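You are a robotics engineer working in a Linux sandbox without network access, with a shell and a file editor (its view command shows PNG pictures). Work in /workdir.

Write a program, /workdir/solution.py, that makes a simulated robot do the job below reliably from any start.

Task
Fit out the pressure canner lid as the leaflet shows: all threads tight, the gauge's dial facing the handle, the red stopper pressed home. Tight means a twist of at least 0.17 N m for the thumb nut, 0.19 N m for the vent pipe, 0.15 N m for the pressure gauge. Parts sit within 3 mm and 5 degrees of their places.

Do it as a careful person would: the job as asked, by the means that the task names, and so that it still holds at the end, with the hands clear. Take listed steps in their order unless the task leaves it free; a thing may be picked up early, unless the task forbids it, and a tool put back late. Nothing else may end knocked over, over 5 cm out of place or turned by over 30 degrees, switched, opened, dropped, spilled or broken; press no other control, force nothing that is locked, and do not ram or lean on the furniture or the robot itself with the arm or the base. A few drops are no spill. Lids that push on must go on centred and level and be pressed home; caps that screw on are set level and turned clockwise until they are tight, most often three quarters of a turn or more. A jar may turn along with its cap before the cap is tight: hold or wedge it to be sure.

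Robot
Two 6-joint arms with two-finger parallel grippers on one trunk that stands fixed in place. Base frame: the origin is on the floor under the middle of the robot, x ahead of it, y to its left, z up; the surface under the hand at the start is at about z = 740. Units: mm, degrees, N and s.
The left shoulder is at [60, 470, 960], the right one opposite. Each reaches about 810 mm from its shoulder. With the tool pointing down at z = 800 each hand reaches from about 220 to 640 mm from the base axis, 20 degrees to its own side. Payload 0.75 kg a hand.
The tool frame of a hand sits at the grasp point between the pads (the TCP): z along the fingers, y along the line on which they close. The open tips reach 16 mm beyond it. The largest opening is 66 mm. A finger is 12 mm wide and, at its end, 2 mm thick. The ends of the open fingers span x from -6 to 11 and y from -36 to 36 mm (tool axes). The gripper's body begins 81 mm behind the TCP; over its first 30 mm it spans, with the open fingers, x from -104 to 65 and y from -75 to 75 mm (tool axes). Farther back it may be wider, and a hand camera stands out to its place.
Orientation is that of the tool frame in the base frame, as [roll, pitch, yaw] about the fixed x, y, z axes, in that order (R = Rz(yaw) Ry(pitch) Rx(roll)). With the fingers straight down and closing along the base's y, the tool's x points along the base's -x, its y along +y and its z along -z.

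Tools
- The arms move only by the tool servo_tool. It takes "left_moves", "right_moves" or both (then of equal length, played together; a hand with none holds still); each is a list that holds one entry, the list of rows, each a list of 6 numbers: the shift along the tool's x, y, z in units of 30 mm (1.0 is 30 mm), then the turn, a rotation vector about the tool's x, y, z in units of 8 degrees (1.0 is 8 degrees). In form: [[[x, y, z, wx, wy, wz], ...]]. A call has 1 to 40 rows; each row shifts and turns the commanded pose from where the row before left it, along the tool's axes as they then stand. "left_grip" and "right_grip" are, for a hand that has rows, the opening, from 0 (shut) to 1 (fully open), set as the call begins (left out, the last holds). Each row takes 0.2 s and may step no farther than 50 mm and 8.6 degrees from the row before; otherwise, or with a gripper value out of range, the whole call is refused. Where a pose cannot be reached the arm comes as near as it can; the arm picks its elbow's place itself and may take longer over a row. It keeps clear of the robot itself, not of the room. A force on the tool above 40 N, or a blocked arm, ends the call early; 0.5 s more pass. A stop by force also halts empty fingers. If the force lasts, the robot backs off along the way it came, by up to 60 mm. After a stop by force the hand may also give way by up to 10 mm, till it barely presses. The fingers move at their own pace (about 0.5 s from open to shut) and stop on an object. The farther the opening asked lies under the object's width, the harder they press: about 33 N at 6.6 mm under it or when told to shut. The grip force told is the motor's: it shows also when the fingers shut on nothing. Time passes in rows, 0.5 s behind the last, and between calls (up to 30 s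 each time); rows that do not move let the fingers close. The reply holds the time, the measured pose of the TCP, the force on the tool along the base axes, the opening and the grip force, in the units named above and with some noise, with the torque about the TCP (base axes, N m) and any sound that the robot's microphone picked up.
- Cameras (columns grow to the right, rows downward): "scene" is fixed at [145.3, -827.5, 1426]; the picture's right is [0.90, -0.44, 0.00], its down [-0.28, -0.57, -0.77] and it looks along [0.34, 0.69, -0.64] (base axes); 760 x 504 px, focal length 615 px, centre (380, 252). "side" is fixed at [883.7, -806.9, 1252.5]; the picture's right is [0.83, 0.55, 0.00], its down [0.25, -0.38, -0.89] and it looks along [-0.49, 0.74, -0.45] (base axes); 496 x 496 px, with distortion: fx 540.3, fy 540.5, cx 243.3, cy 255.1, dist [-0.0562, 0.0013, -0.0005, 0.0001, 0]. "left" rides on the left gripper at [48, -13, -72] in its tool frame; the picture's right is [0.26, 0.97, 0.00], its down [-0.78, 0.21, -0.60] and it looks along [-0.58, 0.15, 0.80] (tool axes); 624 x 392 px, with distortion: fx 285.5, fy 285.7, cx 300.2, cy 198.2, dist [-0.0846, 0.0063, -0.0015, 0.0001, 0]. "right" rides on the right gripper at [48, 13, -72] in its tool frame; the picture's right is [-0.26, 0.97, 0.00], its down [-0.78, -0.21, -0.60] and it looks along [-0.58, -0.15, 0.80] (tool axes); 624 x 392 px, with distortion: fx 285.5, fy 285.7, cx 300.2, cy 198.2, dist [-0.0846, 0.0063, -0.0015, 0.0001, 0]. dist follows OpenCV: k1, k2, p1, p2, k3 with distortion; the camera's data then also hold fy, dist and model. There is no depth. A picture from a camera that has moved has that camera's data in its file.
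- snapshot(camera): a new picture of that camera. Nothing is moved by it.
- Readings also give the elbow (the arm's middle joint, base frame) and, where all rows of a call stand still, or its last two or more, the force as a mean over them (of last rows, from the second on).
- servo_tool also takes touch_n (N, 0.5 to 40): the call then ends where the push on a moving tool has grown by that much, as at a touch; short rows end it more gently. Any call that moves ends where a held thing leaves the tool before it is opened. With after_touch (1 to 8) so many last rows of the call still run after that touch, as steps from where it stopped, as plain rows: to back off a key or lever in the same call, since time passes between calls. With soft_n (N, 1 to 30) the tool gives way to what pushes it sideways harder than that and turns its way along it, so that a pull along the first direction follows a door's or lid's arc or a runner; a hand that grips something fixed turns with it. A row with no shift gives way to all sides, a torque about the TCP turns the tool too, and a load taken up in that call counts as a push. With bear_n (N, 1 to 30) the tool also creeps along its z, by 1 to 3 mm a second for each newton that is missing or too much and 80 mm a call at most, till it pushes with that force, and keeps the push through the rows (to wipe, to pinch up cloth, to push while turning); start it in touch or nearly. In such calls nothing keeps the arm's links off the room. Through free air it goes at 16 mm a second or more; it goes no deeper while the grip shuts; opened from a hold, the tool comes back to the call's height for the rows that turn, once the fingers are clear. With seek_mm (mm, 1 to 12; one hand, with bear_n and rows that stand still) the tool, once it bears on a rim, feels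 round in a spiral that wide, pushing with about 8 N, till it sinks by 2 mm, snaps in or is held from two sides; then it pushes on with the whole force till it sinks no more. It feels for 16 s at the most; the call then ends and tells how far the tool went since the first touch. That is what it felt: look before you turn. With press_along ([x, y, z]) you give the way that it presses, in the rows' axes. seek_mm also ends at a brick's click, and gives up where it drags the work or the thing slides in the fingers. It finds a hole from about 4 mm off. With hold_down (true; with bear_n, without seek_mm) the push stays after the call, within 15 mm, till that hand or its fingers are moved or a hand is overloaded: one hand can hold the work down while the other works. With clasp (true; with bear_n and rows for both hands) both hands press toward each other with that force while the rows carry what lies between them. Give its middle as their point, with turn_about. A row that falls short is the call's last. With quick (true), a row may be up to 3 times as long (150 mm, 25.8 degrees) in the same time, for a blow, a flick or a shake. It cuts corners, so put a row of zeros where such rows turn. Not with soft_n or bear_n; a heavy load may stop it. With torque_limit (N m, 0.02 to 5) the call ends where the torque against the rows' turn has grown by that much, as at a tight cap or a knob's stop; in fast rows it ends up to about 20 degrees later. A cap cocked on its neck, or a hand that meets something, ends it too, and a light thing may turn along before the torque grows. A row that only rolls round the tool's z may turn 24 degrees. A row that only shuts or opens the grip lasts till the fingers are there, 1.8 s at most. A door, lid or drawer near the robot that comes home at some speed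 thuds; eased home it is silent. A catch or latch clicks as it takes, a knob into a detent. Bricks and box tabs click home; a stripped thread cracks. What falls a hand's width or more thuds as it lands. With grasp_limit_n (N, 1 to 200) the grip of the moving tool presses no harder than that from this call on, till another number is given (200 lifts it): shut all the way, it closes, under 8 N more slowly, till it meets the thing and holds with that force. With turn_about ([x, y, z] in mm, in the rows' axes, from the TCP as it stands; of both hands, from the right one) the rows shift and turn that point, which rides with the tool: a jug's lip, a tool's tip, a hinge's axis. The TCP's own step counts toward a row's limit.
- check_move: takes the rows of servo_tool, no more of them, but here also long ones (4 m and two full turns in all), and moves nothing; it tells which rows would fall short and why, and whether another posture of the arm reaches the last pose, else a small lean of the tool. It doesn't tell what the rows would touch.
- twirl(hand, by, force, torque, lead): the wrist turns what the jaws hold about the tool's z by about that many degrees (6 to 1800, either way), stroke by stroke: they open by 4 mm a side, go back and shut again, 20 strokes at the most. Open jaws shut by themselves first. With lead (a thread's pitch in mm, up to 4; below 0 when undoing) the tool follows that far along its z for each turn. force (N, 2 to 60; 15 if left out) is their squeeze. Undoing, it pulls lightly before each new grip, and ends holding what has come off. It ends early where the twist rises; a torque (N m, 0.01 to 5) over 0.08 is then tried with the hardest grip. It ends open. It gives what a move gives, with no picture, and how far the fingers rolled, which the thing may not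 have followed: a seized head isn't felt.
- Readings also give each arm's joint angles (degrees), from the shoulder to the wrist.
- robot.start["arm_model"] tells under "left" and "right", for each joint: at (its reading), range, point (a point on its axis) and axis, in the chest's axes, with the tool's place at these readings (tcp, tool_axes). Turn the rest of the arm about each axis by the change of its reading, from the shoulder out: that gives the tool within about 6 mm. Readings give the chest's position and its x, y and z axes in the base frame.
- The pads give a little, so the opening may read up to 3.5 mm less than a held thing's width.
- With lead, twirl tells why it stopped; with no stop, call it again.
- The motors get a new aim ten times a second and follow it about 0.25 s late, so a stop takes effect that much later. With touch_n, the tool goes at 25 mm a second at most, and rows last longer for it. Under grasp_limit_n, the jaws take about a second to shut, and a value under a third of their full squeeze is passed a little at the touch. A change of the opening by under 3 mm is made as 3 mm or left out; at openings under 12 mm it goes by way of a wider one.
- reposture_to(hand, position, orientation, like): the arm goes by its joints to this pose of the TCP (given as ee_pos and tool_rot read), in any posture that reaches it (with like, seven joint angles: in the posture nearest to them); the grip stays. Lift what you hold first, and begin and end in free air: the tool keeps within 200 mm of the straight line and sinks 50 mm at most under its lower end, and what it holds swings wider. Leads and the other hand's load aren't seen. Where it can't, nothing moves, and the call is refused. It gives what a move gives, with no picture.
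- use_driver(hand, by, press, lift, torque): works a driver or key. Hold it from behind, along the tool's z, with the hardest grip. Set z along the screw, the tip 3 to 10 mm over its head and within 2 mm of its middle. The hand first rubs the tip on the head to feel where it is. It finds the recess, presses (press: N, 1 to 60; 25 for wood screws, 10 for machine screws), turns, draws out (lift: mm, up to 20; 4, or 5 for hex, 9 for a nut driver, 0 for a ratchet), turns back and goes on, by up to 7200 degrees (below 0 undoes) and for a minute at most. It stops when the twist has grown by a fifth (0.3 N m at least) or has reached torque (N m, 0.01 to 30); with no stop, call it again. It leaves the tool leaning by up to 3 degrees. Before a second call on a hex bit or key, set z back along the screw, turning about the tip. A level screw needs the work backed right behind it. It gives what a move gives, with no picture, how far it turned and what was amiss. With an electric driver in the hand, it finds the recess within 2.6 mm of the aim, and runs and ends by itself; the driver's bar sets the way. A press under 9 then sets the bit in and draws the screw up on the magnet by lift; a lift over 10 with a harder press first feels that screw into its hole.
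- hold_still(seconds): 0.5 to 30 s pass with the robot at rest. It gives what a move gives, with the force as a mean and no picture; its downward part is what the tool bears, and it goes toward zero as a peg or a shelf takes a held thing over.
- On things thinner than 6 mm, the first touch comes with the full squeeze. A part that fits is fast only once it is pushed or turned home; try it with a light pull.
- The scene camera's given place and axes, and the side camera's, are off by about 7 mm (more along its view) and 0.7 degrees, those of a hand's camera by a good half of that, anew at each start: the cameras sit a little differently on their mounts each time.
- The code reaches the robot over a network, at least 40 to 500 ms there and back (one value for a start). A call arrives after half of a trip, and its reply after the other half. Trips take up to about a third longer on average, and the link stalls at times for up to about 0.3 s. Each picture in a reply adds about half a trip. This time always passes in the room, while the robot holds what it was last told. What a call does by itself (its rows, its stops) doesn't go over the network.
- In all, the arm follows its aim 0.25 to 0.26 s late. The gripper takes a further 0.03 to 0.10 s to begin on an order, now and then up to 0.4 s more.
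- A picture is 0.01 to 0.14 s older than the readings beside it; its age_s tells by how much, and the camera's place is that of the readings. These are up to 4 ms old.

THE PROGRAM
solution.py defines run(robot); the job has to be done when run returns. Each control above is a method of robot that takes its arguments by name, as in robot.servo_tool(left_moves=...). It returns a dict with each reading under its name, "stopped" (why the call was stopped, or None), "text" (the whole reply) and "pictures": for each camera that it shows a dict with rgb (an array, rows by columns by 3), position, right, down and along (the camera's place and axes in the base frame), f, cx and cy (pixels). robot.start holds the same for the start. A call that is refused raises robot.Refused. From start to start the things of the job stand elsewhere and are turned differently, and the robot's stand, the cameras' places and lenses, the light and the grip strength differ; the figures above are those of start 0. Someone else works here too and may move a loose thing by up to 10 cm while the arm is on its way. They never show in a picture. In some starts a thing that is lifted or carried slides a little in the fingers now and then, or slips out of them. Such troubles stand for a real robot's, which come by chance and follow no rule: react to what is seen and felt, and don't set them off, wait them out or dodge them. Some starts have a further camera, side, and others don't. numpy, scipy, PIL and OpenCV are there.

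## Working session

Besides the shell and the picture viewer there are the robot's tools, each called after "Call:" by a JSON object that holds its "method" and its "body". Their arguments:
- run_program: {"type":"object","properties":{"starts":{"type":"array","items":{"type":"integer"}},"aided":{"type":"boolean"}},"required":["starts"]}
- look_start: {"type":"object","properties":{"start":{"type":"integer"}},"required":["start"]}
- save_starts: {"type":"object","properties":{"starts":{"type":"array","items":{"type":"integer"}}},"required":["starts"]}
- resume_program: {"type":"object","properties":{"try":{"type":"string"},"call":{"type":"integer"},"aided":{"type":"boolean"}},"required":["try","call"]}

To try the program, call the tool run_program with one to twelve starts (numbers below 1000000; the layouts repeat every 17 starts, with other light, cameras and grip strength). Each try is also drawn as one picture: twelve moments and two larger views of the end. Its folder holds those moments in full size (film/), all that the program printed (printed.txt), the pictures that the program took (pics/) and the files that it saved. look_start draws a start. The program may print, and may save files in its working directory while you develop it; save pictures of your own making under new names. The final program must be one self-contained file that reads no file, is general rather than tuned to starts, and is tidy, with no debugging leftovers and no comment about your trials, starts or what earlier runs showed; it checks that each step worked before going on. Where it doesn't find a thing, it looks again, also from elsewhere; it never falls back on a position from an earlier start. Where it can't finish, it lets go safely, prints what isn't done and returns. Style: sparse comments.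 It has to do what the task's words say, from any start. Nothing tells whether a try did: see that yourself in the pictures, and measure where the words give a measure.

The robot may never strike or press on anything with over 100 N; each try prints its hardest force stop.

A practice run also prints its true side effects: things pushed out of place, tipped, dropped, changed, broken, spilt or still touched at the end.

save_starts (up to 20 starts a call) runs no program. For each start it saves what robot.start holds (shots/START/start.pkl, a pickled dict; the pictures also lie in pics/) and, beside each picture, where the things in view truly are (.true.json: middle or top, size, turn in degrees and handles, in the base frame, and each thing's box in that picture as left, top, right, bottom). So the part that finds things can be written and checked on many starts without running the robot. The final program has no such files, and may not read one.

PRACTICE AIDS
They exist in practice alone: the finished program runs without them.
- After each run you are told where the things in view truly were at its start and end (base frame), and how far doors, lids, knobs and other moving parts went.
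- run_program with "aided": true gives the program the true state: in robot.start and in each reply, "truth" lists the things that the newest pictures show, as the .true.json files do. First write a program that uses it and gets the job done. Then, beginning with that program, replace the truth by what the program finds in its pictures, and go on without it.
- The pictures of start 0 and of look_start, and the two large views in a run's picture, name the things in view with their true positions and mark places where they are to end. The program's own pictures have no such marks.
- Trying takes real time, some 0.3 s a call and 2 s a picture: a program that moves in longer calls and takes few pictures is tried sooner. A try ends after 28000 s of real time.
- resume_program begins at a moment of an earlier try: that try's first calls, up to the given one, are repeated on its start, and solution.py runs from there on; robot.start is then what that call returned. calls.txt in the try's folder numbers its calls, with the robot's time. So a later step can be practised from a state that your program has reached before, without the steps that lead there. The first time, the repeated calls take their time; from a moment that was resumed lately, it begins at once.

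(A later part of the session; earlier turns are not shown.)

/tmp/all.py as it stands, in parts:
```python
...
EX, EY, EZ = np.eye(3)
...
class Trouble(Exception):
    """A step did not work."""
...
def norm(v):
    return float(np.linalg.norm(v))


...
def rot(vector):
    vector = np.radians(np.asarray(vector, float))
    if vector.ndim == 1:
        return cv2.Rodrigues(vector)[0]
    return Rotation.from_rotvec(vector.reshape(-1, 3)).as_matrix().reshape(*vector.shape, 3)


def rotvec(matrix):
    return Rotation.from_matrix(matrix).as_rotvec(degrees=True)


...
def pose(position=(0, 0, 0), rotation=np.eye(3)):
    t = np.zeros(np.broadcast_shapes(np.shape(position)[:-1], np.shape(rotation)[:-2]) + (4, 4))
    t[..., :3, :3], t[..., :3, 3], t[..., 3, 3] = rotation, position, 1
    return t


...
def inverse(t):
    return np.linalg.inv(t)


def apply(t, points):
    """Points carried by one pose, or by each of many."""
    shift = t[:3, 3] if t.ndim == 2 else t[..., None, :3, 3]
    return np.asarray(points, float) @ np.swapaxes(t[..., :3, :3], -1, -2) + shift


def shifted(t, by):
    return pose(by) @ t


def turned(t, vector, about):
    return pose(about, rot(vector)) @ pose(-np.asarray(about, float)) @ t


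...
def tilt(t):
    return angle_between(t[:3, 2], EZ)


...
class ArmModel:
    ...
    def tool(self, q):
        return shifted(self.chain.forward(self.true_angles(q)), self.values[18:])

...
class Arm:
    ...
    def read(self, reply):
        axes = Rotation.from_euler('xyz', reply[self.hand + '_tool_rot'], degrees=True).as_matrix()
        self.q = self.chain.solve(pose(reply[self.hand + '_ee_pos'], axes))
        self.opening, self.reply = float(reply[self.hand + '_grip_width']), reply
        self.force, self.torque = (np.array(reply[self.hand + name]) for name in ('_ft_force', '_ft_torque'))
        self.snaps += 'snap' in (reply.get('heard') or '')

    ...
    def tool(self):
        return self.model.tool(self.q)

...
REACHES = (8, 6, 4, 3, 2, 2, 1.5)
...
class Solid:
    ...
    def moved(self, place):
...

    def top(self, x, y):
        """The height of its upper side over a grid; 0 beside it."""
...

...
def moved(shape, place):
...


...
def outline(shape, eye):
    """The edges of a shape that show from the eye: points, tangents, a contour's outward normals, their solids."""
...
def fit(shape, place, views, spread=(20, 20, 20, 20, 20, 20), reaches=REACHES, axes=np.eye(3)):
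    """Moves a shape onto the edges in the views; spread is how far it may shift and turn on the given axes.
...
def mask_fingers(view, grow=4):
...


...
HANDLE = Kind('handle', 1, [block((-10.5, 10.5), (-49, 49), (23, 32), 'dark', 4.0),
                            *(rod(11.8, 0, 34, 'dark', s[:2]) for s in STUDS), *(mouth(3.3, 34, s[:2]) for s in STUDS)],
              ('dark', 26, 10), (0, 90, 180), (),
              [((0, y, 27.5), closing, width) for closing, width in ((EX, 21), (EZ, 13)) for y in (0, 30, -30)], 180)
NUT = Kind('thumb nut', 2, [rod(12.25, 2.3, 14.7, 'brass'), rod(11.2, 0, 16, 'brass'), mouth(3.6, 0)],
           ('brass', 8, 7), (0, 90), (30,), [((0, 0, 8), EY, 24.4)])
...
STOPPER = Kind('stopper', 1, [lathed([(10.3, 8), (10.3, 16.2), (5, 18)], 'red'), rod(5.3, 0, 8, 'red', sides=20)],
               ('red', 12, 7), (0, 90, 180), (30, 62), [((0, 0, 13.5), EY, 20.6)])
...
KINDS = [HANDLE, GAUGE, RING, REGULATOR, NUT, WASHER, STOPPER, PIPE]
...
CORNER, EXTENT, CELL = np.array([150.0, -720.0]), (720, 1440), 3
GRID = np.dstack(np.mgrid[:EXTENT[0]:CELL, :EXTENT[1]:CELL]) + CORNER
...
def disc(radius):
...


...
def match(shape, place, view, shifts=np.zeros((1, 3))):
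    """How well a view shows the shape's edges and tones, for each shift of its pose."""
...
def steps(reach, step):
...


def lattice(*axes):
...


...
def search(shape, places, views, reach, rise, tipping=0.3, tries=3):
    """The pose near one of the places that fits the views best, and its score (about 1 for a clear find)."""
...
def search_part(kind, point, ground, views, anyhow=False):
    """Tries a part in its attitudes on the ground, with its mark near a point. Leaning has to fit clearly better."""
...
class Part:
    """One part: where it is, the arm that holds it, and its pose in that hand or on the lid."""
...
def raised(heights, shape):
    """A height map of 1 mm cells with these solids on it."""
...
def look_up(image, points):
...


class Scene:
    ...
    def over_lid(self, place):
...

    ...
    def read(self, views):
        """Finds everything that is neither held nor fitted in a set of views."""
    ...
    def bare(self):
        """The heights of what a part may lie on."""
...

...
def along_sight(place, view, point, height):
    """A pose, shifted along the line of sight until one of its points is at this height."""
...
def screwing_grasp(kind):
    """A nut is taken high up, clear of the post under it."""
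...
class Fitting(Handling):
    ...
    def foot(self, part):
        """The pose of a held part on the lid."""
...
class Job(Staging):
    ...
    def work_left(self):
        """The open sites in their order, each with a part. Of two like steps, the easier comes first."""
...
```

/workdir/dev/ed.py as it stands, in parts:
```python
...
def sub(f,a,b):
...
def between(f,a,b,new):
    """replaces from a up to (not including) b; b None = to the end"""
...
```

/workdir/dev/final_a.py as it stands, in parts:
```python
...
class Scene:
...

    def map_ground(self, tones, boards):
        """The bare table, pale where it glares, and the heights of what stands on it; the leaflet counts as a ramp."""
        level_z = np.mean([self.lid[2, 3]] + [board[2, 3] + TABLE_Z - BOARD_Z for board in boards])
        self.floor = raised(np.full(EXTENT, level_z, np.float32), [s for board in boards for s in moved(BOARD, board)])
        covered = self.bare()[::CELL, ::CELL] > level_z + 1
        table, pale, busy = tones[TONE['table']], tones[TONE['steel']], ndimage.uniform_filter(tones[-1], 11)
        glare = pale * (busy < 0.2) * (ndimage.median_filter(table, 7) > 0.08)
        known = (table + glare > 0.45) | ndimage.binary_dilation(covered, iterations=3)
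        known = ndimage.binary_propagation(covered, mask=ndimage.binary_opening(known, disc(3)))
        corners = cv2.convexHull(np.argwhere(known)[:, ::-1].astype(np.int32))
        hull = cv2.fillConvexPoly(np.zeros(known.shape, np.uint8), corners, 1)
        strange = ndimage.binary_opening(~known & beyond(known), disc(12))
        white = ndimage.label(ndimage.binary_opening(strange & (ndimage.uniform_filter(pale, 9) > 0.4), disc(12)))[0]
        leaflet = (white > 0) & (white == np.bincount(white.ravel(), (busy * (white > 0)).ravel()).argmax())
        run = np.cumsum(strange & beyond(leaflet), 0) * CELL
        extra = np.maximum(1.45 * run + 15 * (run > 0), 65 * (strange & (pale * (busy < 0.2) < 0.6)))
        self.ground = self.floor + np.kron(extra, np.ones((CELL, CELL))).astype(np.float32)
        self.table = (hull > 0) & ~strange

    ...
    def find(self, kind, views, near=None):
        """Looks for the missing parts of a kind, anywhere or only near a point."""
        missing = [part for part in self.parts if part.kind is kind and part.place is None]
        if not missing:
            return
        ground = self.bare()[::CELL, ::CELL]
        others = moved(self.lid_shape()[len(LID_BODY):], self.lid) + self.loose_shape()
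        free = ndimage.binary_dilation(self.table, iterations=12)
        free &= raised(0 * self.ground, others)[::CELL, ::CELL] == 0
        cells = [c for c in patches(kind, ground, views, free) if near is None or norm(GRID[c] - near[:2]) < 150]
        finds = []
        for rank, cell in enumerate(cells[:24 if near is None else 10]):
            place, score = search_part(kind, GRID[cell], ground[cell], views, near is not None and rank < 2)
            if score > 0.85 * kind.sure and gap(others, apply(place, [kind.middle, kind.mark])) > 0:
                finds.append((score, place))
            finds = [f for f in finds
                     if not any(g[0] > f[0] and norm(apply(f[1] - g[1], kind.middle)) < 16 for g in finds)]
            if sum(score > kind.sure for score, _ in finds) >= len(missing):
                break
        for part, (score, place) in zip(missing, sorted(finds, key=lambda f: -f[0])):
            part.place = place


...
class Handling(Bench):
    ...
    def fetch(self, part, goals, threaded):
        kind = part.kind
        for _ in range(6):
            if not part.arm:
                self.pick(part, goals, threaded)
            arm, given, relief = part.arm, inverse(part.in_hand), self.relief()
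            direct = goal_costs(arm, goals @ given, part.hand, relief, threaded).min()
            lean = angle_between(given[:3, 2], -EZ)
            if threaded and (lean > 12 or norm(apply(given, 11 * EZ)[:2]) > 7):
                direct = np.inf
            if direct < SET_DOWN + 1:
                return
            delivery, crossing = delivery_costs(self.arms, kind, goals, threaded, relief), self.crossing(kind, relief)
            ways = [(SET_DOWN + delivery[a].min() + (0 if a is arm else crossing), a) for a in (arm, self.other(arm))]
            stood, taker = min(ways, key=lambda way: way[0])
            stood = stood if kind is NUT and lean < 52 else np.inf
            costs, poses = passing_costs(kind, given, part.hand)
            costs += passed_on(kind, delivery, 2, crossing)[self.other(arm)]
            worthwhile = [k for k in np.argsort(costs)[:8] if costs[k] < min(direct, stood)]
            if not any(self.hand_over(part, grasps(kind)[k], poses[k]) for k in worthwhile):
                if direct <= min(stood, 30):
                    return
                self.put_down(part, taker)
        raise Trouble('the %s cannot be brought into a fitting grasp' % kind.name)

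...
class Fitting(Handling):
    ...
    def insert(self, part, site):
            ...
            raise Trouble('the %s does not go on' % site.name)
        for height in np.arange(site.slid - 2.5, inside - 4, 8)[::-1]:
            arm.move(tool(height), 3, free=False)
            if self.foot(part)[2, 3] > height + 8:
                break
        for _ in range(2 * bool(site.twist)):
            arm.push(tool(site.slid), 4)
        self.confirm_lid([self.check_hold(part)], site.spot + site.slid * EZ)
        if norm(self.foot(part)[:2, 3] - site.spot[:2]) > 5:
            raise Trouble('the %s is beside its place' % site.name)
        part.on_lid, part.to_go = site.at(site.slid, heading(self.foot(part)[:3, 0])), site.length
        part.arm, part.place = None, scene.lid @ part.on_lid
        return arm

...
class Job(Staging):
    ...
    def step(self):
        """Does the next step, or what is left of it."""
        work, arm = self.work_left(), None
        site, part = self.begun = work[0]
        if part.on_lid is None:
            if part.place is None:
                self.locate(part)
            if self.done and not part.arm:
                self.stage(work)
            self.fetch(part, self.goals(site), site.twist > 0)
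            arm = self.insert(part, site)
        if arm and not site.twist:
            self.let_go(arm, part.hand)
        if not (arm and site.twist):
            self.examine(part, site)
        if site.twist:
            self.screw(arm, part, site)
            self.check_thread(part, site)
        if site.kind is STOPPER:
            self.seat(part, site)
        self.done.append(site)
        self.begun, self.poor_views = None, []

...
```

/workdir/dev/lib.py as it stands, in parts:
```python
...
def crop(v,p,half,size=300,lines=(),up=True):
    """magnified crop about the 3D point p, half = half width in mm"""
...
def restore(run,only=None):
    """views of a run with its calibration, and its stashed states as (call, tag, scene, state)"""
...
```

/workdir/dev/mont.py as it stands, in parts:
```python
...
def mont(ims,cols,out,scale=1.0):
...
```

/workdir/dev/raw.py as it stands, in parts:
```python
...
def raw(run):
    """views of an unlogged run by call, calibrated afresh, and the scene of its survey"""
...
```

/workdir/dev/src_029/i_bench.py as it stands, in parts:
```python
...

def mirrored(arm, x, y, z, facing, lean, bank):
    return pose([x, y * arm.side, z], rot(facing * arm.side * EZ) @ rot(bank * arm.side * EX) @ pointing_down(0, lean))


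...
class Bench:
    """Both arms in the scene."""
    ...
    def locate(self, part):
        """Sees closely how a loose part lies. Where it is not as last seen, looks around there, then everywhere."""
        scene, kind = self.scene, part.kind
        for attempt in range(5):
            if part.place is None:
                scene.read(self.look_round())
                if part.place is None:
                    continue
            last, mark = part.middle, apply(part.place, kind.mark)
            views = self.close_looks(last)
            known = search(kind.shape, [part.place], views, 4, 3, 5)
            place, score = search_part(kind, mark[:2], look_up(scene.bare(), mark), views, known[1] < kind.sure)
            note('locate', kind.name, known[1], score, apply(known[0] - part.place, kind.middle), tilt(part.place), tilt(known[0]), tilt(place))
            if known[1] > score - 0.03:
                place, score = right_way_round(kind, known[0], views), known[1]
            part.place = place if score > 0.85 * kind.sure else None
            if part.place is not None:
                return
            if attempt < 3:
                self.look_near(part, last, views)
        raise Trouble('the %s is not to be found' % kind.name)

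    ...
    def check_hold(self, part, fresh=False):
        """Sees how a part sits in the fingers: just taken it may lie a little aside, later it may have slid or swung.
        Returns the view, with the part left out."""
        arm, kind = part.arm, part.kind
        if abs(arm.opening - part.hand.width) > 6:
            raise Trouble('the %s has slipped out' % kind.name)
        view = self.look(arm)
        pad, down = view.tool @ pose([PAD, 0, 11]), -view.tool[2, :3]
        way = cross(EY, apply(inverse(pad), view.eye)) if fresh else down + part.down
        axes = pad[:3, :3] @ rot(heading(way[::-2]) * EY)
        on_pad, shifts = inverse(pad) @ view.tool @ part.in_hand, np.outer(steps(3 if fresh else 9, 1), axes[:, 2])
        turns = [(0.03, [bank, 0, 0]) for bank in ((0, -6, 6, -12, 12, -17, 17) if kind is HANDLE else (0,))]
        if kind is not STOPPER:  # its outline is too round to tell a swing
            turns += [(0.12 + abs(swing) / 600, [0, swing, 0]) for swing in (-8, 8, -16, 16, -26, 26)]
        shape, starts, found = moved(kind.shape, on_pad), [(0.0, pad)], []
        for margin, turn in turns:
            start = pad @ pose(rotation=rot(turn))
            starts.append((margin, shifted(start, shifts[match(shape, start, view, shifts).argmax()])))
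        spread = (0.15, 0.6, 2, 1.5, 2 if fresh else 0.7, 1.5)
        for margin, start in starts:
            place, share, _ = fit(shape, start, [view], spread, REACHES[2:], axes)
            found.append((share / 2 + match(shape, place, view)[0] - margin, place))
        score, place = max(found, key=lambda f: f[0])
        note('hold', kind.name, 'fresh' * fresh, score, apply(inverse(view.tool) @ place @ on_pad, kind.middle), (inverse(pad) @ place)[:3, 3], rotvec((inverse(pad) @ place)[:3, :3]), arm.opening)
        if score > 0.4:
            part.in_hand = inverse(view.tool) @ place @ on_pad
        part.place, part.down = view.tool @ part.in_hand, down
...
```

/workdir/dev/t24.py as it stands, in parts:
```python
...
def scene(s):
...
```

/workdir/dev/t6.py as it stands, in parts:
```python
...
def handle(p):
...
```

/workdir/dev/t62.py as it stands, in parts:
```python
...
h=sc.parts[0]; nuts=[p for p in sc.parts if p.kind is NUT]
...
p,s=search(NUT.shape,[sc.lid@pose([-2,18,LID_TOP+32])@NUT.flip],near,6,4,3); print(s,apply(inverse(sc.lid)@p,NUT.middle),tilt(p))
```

```bash
cd /workdir && cat > dev/t64.py <<'EOF'
exec(open('/workdir/dev/raw.py').read())
V,sc,st,mod=raw('035_1700'); ih=inverse(screwing_grasp(NUT).tool); ims=[]
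for n in (460,479,487,500):
    v=V[n]; v.opening=23.5; mask_fingers(v,5); v.layers=None
    if n==460: p,s=search(NUT.shape,[v.tool@ih],[v],2,2,2); p=along_sight(p,v,NUT.middle,apply(v.tool@ih,NUT.middle)[2]); ih=inverse(v.tool)@p; continue
    mid=apply(ih,NUT.middle); shifts=lattice(steps(12,1),[0],steps(12,1))@v.tool[:3,:3].T; R=[]
    for s in range(-70,71,10):
        start=v.tool@turned(ih,s*EY,mid); m=match(NUT.shape,start,v,shifts); start=shifted(start,shifts[m.argmax()])
        place,share,_=fit(NUT.shape,start,[v],(2,.6,2,1.5,3,1.5),REACHES[2:],v.tool[:3,:3]); R.append((share/2+match(NUT.shape,place,v)[0],s,place))
    print(n,' '.join('%d:%.2f'%(r[1],r[0]) for r in R)); b=max(R,key=lambda r:r[0]); q=inverse(v.tool)@b[2]; print('   ',apply(q,NUT.middle)-mid,rotvec((q@inverse(ih))[:3,:3]),'down',-v.tool[2,:3])
    ims.append(crop(v,apply(b[2],NUT.middle),26,300,[(apply(b[2],outline(NUT.shape,apply(inverse(b[2]),v.eye))[0]),(255,0,255))]))
mont(ims,3,'v/a.png')
EOF
python3 dev/t64.py
```

```text
479 -70:0.54 -60:0.51 -50:0.55 -40:0.60 -30:0.76 -20:0.63 -10:0.74 0:0.69 10:0.72 20:0.38 30:0.56 40:0.68 50:0.81 60:0.84 70:0.67
    [ 0.49 -0.28 -0.2 ] [-0.63 58.39  0.31] down [0.16 0.   0.99]
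487 -70:0.53 -60:0.55 -50:0.59 -40:0.56 -30:0.67 -20:0.58 -10:0.67 0:0.69 10:0.62 20:0.41 30:0.55 40:0.64 50:0.79 60:0.91 70:0.69
    [ 0.61 -0.28 -0.5 ] [-0.59 59.14  0.3 ] down [0.15 0.   0.99]
500 -70:0.56 -60:0.58 -50:0.54 -40:0.66 -30:0.74 -20:0.75 -10:0.62 0:0.62 10:0.62 20:0.63 30:0.51 40:0.68 50:0.83 60:0.89 70:0.69
    [ 0.59 -0.39 -0.32] [-0.81 58.72  0.4 ] down [0.15 0.01 0.99]
```

View /workdir/v/a.png

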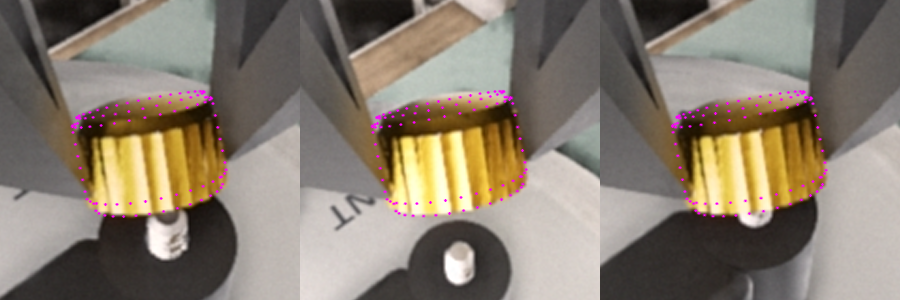

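```bash
cd /workdir && python3 - <<'EOF'
import re,glob,numpy as np
R={}
for f in glob.glob('runs/0[23][3478]_start*/notes.txt'):
    for m in re.finditer(r'insert (.*?) (\d) (\[.*)',open(f).read()):
        v=np.array([list(map(float,x.split())) for x in re.findall(r'\[(.*?)\]',m[3])])
        k=[w for w in('handle','nut','washer','pipe','stopper','regulator','ring','gauge') if w in m[1]][0]
        R.setdefault(k,[]).append(np.r_[v[:5,2],v[5,2]])
for k,r in R.items():
    r=np.array(r); thr={'nut':-2.25,'pipe':-1.55,'gauge':-1.55,'stopper':-1.85}.get(k,-3.5); top=r[:,3]>-1
    print(k,len(r),'in',(r[:,4]<thr).sum(),'| on top at step 3:',top.sum(),'of which in at step 4:',(top&(r[:,4]<thr)).sum(),'force when stuck %.0f'%np.median(r[r[:,4]>thr,5]) if (r[:,4]>thr).any() else '')
EOF
grep -hE 'hold thumb nut  ' runs/0[23][478]_start*/notes.txt | sed -E 's/.*nut  [0-9.]+ \[[^ ]+ [^ ]+ ([0-9.]+)\].*/\1/' | awk '{h[int($1)]++} END{for(k=5;k<20;k++) if(h[k]) printf "%d:%d ",k,h[k]; print ""}'
```

```text
handle 36 in 33 | on top at step 3: 2 of which in at step 4: 1 force when stuck 12
nut 59 in 59 | on top at step 3: 0 of which in at step 4: 0 
washer 75 in 58 | on top at step 3: 7 of which in at step 4: 1 force when stuck 13
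pipe 34 in 29 | on top at step 3: 4 of which in at step 4: 0 force when stuck 13
gauge 40 in 34 | on top at step 3: 8 of which in at step 4: 3 force when stuck 10
stopper 36 in 26 | on top at step 3: 8 of which in at step 4: 1 force when stuck 14
regulator 27 in 27 | on top at step 3: 1 of which in at step 4: 1 
ring 53 in 53 | on top at step 3: 0 of which in at step 4: 0 
9:12 10:83 11:44 12:4 13:9 14:2 16:4 
```

```bash
cd /workdir && cat > /tmp/e.py <<'EOF'
exec(open('/workdir/dev/ed.py').read())
sub('j_','''            if threaded and (lean > 12 or norm(apply(given, 11 * EZ)[:2]) > 7):
''','''            by_the_tips = kind is NUT and apply(part.in_hand, kind.middle)[2] > 14.5
            if threaded and (lean > 12 or norm(apply(given, 11 * EZ)[:2]) > 7 or by_the_tips):
''')
sub('k_','''        if norm(self.foot(part)[:2, 3] - site.spot[:2]) > 5:
            raise Trouble('the %s is beside its place' % site.name)
''','''        if norm(self.foot(part)[:2, 3] - site.spot[:2]) > 5 or tilt(self.foot(part)) > (12 if site.twist else 30):
            raise Trouble('the %s is askew or beside its place' % site.name)
''')
between('i_','        on_pad, shifts = inverse(pad)','        spread = (0.15','''        on_pad, slides = inverse(pad) @ view.tool @ part.in_hand, steps(3 if fresh else 9, 1)
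        turns = [(0.03, [bank, 0, 0], 0) for bank in ((0, -6, 6, -12, 12, -17, 17) if kind is HANDLE else (0,))]
        swings = () if kind is STOPPER else SWINGS[:3 if fresh else None]  # a stopper's outline does not tell a swing
        turns += [(0.12 + swing / 600, [0, side * swing, 0], swing // 12) for swing in swings for side in (-1, 1)]
        shape, starts, found = moved(kind.shape, on_pad), [(0.0, pad)], []
        for margin, turn, aside in turns:
            start, shifts = pad @ pose(rotation=rot(turn)), lattice(steps(aside, 1), [0], slides) @ axes.T
            starts.append((margin, shifted(start, shifts[match(shape, start, view, shifts).argmax()])))
''')
sub('i_','''

def mirrored(arm''','''SWINGS = (8, 16, 26, 37, 48, 59)


def mirrored(arm''')
sub('g_','''    def map_ground(self, tones, boards):''','''    def supports(self):
        """The same with the bar of the fitted handle."""
        bars = [p.kind.shape[0].moved(p.place) for p in self.parts if p.kind is HANDLE and p.on_lid is not None]
        return raised(self.bare(), bars)

    def judged(self, kind, place, score):
        """A find and its score; what would be sunk into the ground is something else."""
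        points, ground = apply(place, kind.points), cv2.erode(self.bare(), np.uint8(disc(6)))
        return place, score * ((look_up(ground, points) - points[:, 2]).max() < 6)

    def map_ground(self, tones, boards):''')
sub('g_','''        ground = self.bare()[::CELL, ::CELL]
''','''        ground = self.supports()[::CELL, ::CELL]
''')
sub('g_','''        free &= raised(0 * self.ground, others)[::CELL, ::CELL] == 0
''','''        free &= raised(0 * self.ground, others)[::CELL, ::CELL] < ground + 1
''')
sub('g_','''            place, score = search_part(kind, GRID[cell], ground[cell], views, near is not None and rank < 2)
''','''            anyhow = near is not None and rank < 2
            place, score = self.judged(kind, *search_part(kind, GRID[cell], ground[cell], views, anyhow))
''')
sub('i_','''            known = search(kind.shape, [part.place], views, 4, 3, 5)
            place, score = search_part(kind, mark[:2], look_up(scene.bare(), mark), views, known[1] < kind.sure)
''','''            known = scene.judged(kind, *search(kind.shape, [part.place], views, 4, 3, 5))
            ground = min(look_up(scene.supports(), mark), mark[2])
            place, score = scene.judged(kind, *search_part(kind, mark[:2], ground, views, known[1] < kind.sure))
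''')
sub('m_','''        work, arm = self.work_left(), None
''','''        work, arm, again = self.work_left(), None, bool(self.begun)
''')
sub('m_','''            if self.done and not part.arm:
''','''            if self.done and not part.arm and not (again and self.scene.over_lid(part.place)):
''')
EOF
python3 /tmp/e.py && sed -n '/^SURVEY/,/^def mirrored/p' src/i_bench.py | tail -5
cat > dev/t63.py <<'EOF'
exec(open('/workdir/dev/raw.py').read())
import re
cv2.setNumThreads(1)
class A: pass
def hold(view,kind,in_hand,down=None):
    b=Bench.__new__(Bench); b.look=lambda arm:view; p=Part(kind); p.arm=A(); p.hand=A(); p.arm.opening=p.hand.width=view.opening; p.in_hand=in_hand; p.down=-view.tool[2,:3]
    clear=view.clear.copy(); b.check_hold(p); view.clear,view.layers=clear,None; return p.in_hand
last=[]
def note(*a): last[:]=a
if sys.argv[1]=='raw':
    V,sc,st,mod=raw('035_1700'); ih=inverse(screwing_grasp(NUT).tool)
    for n in (460,467,479,487,500):
        v=V[n]; v.opening=23.5; mask_fingers(v,5); v.layers=None
        if n==460: p,s=search(NUT.shape,[v.tool@ih],[v],2,2,2); p=along_sight(p,v,NUT.middle,apply(v.tool@ih,NUT.middle)[2]); ih=inverse(v.tool)@p
        t=time.time(); hold(v,NUT,ih); print(n,*last[3:],'%.1fs'%(time.time()-t))
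else:
    c=0
    for run in sys.argv[1:]:
        H=[(int(m[1]),m[2]) for m in re.finditer(r'#(\d+) \d+s hold (.*?)  [-0-9].* ([0-9.]+)\n',open('runs/%s/notes.txt'%run.replace('_','_start')).read())]
        calls={h[0] for h in H}; V,L,mod,_=restore(run,lambda n:n in calls); V={v.call:v for v in V}
        for n,name in H:
            kind=[k for k in KINDS if k.name==name][0]; v=V[n]; k=[x for x in L['kept'] if x[0]==n][0]
            hold(v,kind,inverse(v.tool)@k[2]); c+=1
            if abs(last[6][1])>4: print(run,n,*last[1:])
    print(c,'holds')
EOF
python3 dev/t63.py raw; (python3 dev/t63.py 034_31 034_33 034_45 034_36 028_17 028_30 028_24 > /tmp/o1 & python3 dev/t63.py 034_38 034_42 034_44 034_46 028_22 028_18 028_32 > /tmp/o2; wait); cat /tmp/o1 /tmp/o2; python3 dev/t62.py
```

```text
          (430, 330, 1010, 50, -25, -25), (250, 100, 980, -20, -5, -5), (230, 80, 960, 20, 35, -25)]
SWINGS = (8, 16, 26, 37, 48, 59)


def mirrored(arm, x, y, z, facing, lean, bank):
460 1.1629751 [ 0.58  0.58 18.84] [-1.4  -0.17  2.4 ] [ 0.13  0.05 -0.06] 23.5 0.1s
467 1.1507072 [ 2.07  0.9  17.02] [0.1  0.12 0.58] [-0.19 -0.08 -0.02] 23.5 0.2s
479 0.6504072 [ 3.52  0.84 14.4 ] [-2.88  0.05  1.  ] [-0.28 58.92  0.16] 23.5 0.2s
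487 0.65118337 [ 2.72  0.54 15.67] [-3.7  -0.24  2.28] [-0.13 59.06  0.04] 23.5 0.2s
500 0.6051697 [ 2.56  0.54 19.08] [-3.31 -0.23  4.81] [-0.14 48.08  0.03] 23.5 0.2s
028_17 385 thumb nut  0.66397077 [ 0.64  0.06 10.73] [-1.77  0.02  0.76] [ -0.17 -15.98  -0.11] 23.4
259 holds
252 holds
find lid 0.67
[ 417.17 -128.11  738.58] -0.8845198580071193
found thumb nut 1.24 [ 415.3  -109.23  818.71] 180.0
near [-2.15 18.86 80.13]
found thumb nut 1.36 [ 415.4  -109.25  818.09] 180.0
all [-2.05 18.83 79.5 ]
1.0047141 [-1.97 18.92 79.63] 175.94101563179558
```

```bash
cd /workdir && ls dev src && wc -l src/* && cat dev/t49.py
```

```text
dev:
aims.py
base0.py
cal7.py
cal_7.pkl
cal_all.py
calls.py
cam.py
data
e10.py
e11.py
e12.py
e13.py
e14.py
e15.py
e16.py
e17.py
e5.py
e6.py
e7.py
e8.py
e9.py
ed.py
f.sh
final.py
final_a.py
fit1.py
kin.py
lib.py
lint.py
mk.sh
mont.py
n.sh
par.sh
pics.py
raw.py
rec.py
sfm.py
show.py
src_022
src_023
src_027
src_028
src_029
src_pre_tidy
t1.py
t10.py
t11.py
t12.py
t13.py
t14.py
t15.py
t16.py
t17.py
t18.py
t19.py
t2.py
t20.py
t21.py
t22.py
t23.py
t24.py
t25.py
t26.py
t27.py
t28.py
t29.py
t3.py
t30.py
t31.py
t32.py
t33.py
t34.py
t35.py
t36.py
t37.py
t38.py
t39.py
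t4.py
t40.py
t41.py
t42.py
t43.py
t44.py
t45.py
t46.py
t47.py
t48.py
t49.py
t5.py
t50.py
t51.py
t52.py
t53.py
t54.py
t55.py
t56.py
t57.py
t58.py
t59.py
t6.py
t60.py
t61.py
t62.py
t63.py
t64.py
t7.py
t8.py
t9.py
truth.py
txt.py
x.py

src:
a_base.py
b_calib.py
c_arm.py
d_shapes.py
e_parts.py
f_finder.py
g_scene.py
h_plan.py
i_bench.py
j_handling.py
k_fitting.py
l_staging.py
m_job.py
   186 src/a_base.py
   199 src/b_calib.py
   187 src/c_arm.py
   173 src/d_shapes.py
    82 src/e_parts.py
   271 src/f_finder.py
   148 src/g_scene.py
   190 src/h_plan.py
   218 src/i_bench.py
   221 src/j_handling.py
   258 src/k_fitting.py
   163 src/l_staging.py
   157 src/m_job.py
  2453 total
exec(open('/workdir/dev/lib.py').read())
cv2.setNumThreads(1)
for s in map(int,sys.argv[1:]):
    V,L,mod,P=survey(s); S=Scene(); S.read(V); lay=layout(s); parts,F=pickle.load(open('dev/data/parts%d.pkl'%s,'rb')); o='%d'%s
    for p in S.parts:
        if p.place is None: o+=' %s-MISSING'%p.kind.name; continue
        t=min((t for t in lay if K.get(KIND.get(t['name'])) is p.kind),key=lambda t:norm(apply(F,t['centre'])-p.middle)); d=norm(apply(F,t['centre'])-p.middle); dt=abs(tilt(p.place)-t['tilt'])
        if d>3.5 or dt>6: o+=' %s(d%.0f,t%.0f/%d)'%(p.kind.name,d,tilt(p.place),t['tilt'])
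    print(o,flush=True)
    pickle.dump(dict(lid=S.lid,ground=S.ground.astype(np.float16),floor=S.floor.astype(np.float16),table=S.table,places=[p.place for p in S.parts],start=L['start'],values={h:mod[h].values for h in HANDS}),open('dev/data/scene%d.pkl'%s,'wb'))
```

```bash
cd /workdir && cat src/j_handling.py
```

```text
# ---------------------------------------------------------------- picking up and passing on

def pinched(kind, place, grasp):
    """A part's pose in the hand once the fingers have centred and squared it; `place` is that before."""
    closing = place[:3, :3] @ grasp.tool[:3, 1]
    if kind.round:
        closing = unit(EY - place[1, 2] * place[:3, 2])
    middle = apply(place, grasp.middle)
    return shifted(turned(place, np.degrees(cross(closing * np.sign(closing[1]), EY)), middle), -middle[1] * EY)


def respun(kind, place, like):
    """A part's pose, with the spin that a symmetric part leaves open set as in another pose."""
    turn = heading(place[:3, :3].T @ like[:3, 0])
    return place @ spun(turn if kind.round else 180.0 * (abs(turn) > 90))


def stand_off(tool):
    """The pose from which to go for a grasp: straight back or, by the plank, rather above."""
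    poses = np.array([shifted(tool @ back(30 - up), up * EZ) for up in (0, 10, 20)])
    return poses[np.minimum(off_plank(poses), 0).argmax()]


def along_sight(place, view, point, height):
    """A pose, shifted along the line of sight until one of its points is at this height."""
    point = apply(place, point)
    return shifted(place, (point - view.eye) * (height - point[2]) / (point - view.eye)[2])


class Handling(Bench):
    """Gets a part into a hand that can bring it to its goal."""

    def fetch(self, part, goals, threaded):
        kind = part.kind
        for _ in range(6):
            if not part.arm:
                self.pick(part, goals, threaded)
            arm, given, relief = part.arm, inverse(part.in_hand), self.relief()
            direct = goal_costs(arm, goals @ given, part.hand, relief, threaded).min()
            lean = angle_between(given[:3, 2], -EZ)
            by_the_tips = kind is NUT and apply(part.in_hand, kind.middle)[2] > 14.5
            if threaded and (lean > 12 or norm(apply(given, 11 * EZ)[:2]) > 7 or by_the_tips):
                direct = np.inf
            note('direct', arm.hand, direct, lean)
            if direct < SET_DOWN + 1:
                return
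            delivery, crossing = delivery_costs(self.arms, kind, goals, threaded, relief), self.crossing(kind, relief)
            ways = [(SET_DOWN + delivery[a].min() + (0 if a is arm else crossing), a) for a in (arm, self.other(arm))]
            stood, taker = min(ways, key=lambda way: way[0])
            stood = stood if kind is NUT and lean < 52 else np.inf
            costs, poses = passing_costs(kind, given, part.hand)
            costs += passed_on(kind, delivery, 2, crossing)[self.other(arm)]
            worthwhile = [k for k in np.argsort(costs)[:8] if costs[k] < min(direct, stood)]
            if not any(self.hand_over(part, grasps(kind)[k], poses[k]) for k in worthwhile):
                if direct <= min(stood, 30):
                    return
                self.put_down(part, taker)
        raise Trouble('the %s cannot be brought into a fitting grasp' % kind.name)

    def pick(self, part, goals, threaded):
        self.locate(part)
        kind, relief = part.kind, self.relief(part)
        options = {arm: pick_options(arm, part, relief) for arm in self.arms}
        delivery = delivery_costs(self.arms, kind, goals, threaded, relief)
        onward = passed_on(kind, delivery, 3, self.crossing(kind, relief))
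        costs = np.array([options[arm][0] + onward[arm] for arm in self.arms])
        which, k = np.unravel_index(costs.argmin(), costs.shape)
        arm, cost = self.arms[which], costs.min()
        if not np.isfinite(cost):
            self.draw_near(part, relief)
            raise Trouble('no grasp gets the %s to its place' % kind.name)
        grasp, grip = grasps(kind)[k], inverse(part.place) @ options[arm][1][k]
        note('pick', kind.name, arm.hand, cost, grasp.middle, 'lean', angle_between((part.place @ grip)[:3, 2], -EZ), angle_between(grip[:3, 2], -EZ))
        self.travel(arm, stand_off(part.place @ grip), grasp.hand.opening + 6)
        view = self.look(arm)
        place, score = search(kind.shape, [part.place], [view], 4, 0, 1)
        place = along_sight(place, view, kind.middle, part.middle[2])
        if score < 0.6 * kind.sure:
            raise Trouble('the %s is no longer where it was' % kind.name)
        place = shifted(part.place, apply(place - part.place, kind.middle))
        place = fit(kind.shape, place, [view], (2, 2, 0.1, 0.3, 0.3, 2), REACHES[2:])[0]
        note('last look', score, apply(place - part.place, kind.middle), turn_between(place, part.place))
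        part.place = respun(kind, place, part.place) if kind.round else place
        keep(view, kind.shape, part.place)
        self.take(arm, part, grasp, part.place @ grip)
        self.check_hold(part, fresh=True)
        self.lift(arm)
        self.check_hold(part)

    def draw_near(self, part, relief):
        """Pinches a part that lies too far out, however askew, and draws it toward the arm."""
        arm = min(self.arms, key=lambda a: norm(a.chain.shoulder - part.middle))
        costs, tools = pick_options(arm, part, relief, range(-48, 49, 8))
        if not np.isfinite(costs.min()) or self.scene.over_lid(part.place):
            return
        tool, hand, way = tools[costs.argmin()], Hand(30), unit((arm.chain.shoulder - part.middle) * [1, 1, 0])
        free = relief.room(shifted(part.place, np.outer(range(25, 81, 5), way)), part.kind.points, 'tight') > -5
        way *= 20 + 5 * np.argmin(np.r_[free, False])
        note('draw near', costs.min(), way, angle_between(tool[:3, 2], -EZ))
        self.travel(arm, stand_off(tool), hand.opening)
        self.go_round(arm, hand, tool, part.kind.name)
        arm.grip(0)
        arm.move(shifted(tool, way + 2 * EZ), 8, free=False)
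        part.place = shifted(part.place, way)
        self.let_go(arm, hand)

    def let_go(self, arm, hand, distance=45):
        arm.relax()
        arm.grip(hand.opening)
        if distance:
            arm.move(arm.tool @ back(distance), 8, free=False)

    def go_round(self, arm, hand, tool, name):
        arm.move(tool @ back(12), 8, hand.opening)
        arm.settle(tool @ back(12), 12 * EZ, 1.5, 3, 2)
        arm.move(tool, 4, free=False)
        arm.settle(tool, 12 * EZ, 1.3, 1.5, 2)
        if norm(apply(arm.tool - tool, 12 * EZ)) > 6:
            raise Trouble('the fingers do not get round the %s' % name)

    def close_on(self, arm, hand, tool, name):
        """Goes round a thing with open fingers, and shuts them. Returns the tool's pose before that."""
        self.go_round(arm, hand, tool, name)
        before = arm.tool
        arm.grip(0)
        note('shut', apply(inverse(tool) @ before, 12 * EZ) - 12 * EZ, arm.opening, hand.width)
        if not -5 < arm.opening - hand.width < 4:
            arm.grip(hand.opening)
            arm.move(tool @ back(35), 8)
            raise Trouble('the fingers did not close on the %s' % name)
        return before

    def take(self, arm, part, grasp, tool):
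        tool = self.close_on(arm, grasp.hand, tool, part.kind.name)
        part.arm, part.hand, part.in_hand = arm, grasp.hand, pinched(part.kind, inverse(tool) @ part.place, grasp)
        part.down = -tool[2, :3]

    def release(self, part, distance=40):
        arm = part.arm
        arm.grip(part.hand.opening)
        part.arm, part.place = None, arm.tool @ part.in_hand
        arm.move(arm.tool @ back(distance), 8, free=False)

    def hand_over(self, part, grasp, taken):
        """Passes a part to the other hand, which sees for itself where the part is."""
        giver, taker, kind = part.arm, self.other(part.arm), part.kind
        place = meeting(part, taker, taken, (part.hand, grasp.hand), self.scene.lid, self.relief())
        if place is None:
            return False
        note('hand over', kind.name, giver.hand, place[:3, 3], grasp.middle, angle_between(taken[:3, 2], -EZ), angle_between(taken[:3, 2], inverse(part.in_hand)[:3, 2]))
        self.travel(giver, place @ inverse(part.in_hand))
        self.check_hold(part)
        shape = kind.shape + moved(fingers(giver.opening), inverse(part.in_hand))
        self.travel(taker, part.place @ taken @ back(90), grasp.hand.opening + 6, together=True)
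        # A first view with the wrist turned aside gives the depth.
        asides = part.place @ taken @ back(90) @ spun(np.array([90.0, -90, 60, -60, 30, -30, 0]))
        free = np.isfinite(taker.model.strain(asides)) & (self.relief().room(asides, grasp.hand.points) > 12)
        free &= part.hand.gap_to(grasp.hand, inverse(giver.tool) @ asides) > 20
        free &= np.abs(taker.chain.solve(asides)[:, 5] - taker.q[5]) < 120
        taker.move(asides[free.argmax() if free.any() else -1], 20, rest=1)
        views = [self.look(taker)]
        taker.move(part.place @ taken @ back(90), 20)
        taker.anchor()
        for distance, reach in ((55, 13), (28, 3)):
            taker.move(part.place @ taken @ back(distance), 12, rest=1)
            views.append(self.look(taker))
            place, score = search(shape, [part.place], views, reach, reach, 1.5)
            note('sees', score, apply(place - part.place, kind.middle), turn_between(place, part.place), free)
            keep(views[-1], shape, place)
            if score < 0.4:
                raise Trouble('the %s is not seen in the other hand' % kind.name)
            part.place = respun(kind, place, part.place)
        opening = part.hand.opening
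        self.take(taker, part, grasp, part.place @ taken)
        giver.grip(opening)
        giver.move(giver.tool @ back(80), 10)
        self.check_hold(part, fresh=True)
        self.park(giver)
        return True

    def flat_spots(self, kind, relief):
        heights, size = relief.tight[::CELL, ::CELL], np.ptp(kind.points, axis=0).max() / 2
        high, low = (pick(heights, footprint=disc((size + more) / CELL))
                     for pick, more in ((ndimage.maximum_filter, 22), (ndimage.minimum_filter, 8)))
        flat = ndimage.binary_erosion(self.scene.table, iterations=15) & (high - low < 1.5) & (high < TABLE_Z + 45)
        return level(heights)[::3, ::3][flat[::3, ::3]]

    def crossing(self, kind, relief):
        """The cost of the best spot for a nut that both hands reach from above."""
        spots = self.flat_spots(kind, relief) if kind is NUT else np.zeros((0, 3))
        spots = spots[np.abs(spots[:, 1]) < 150] + 20 * EZ
        return sum(overhead_costs(arm, spots) for arm in self.arms).min(initial=np.inf)

    def put_down(self, part, taker):
        """Lays a held part, upright if that can be, on a flat spot where the taker can get it from above."""
        arm, kind, scene, relief = part.arm, part.kind, self.scene, self.relief()
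        spots = self.flat_spots(kind, relief)
        given, places = inverse(part.in_hand), []
        for rest in kind.rests:
            attitudes = pose(rotation=rot(rest * EY)) @ spun(np.arange(0.0, 360, 15 if kind.round else 180))
            attitude = attitudes[(attitudes @ given)[:, 2, 2].argmin()] @ pose(-kind.middle)
            attitude = shifted(attitude, -apply(attitude, kind.points)[:, 2].min() * EZ)
            places.append(spun(np.arange(0.0, 360, 30)) @ attitude)
        places = pose(spots)[:, None] @ np.vstack(places)
        apart = np.linalg.norm(spots - scene.lid[:3, 3], axis=1)
        cost = overhead_costs(taker, spots + 20 * EZ).clip(max=20) + apart / 200
        cost += (12 if taker is arm else 2) * (apart < LID_RADIUS)
        cost = cost[:, None] + reach_costs(arm, places @ given) + 4 * (places[..., 2, 2] < 0.9)
        places = places.reshape(-1, 4, 4)[np.argsort(cost, None)[:200]]
        cost = np.sort(cost, None)[:200] + relief.cost(shifted(places, 3 * EZ) @ given, part.hand.points)
        if not np.isfinite(cost.min(initial=np.inf)):
            raise Trouble('there is no room to put the %s down' % kind.name)
        place = places[cost.argmin()]
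        note('put down', kind.name, cost.min(), place[:3, 3], tilt(place))
        self.travel(arm, shifted(place, 25 * EZ) @ given)
        self.check_hold(part)
        arm.move(shifted(place, 6 * EZ) @ inverse(part.in_hand), 6)
        arm.move(shifted(place, -2 * EZ) @ inverse(part.in_hand), 2.5, free=False)
        self.release(part)
```

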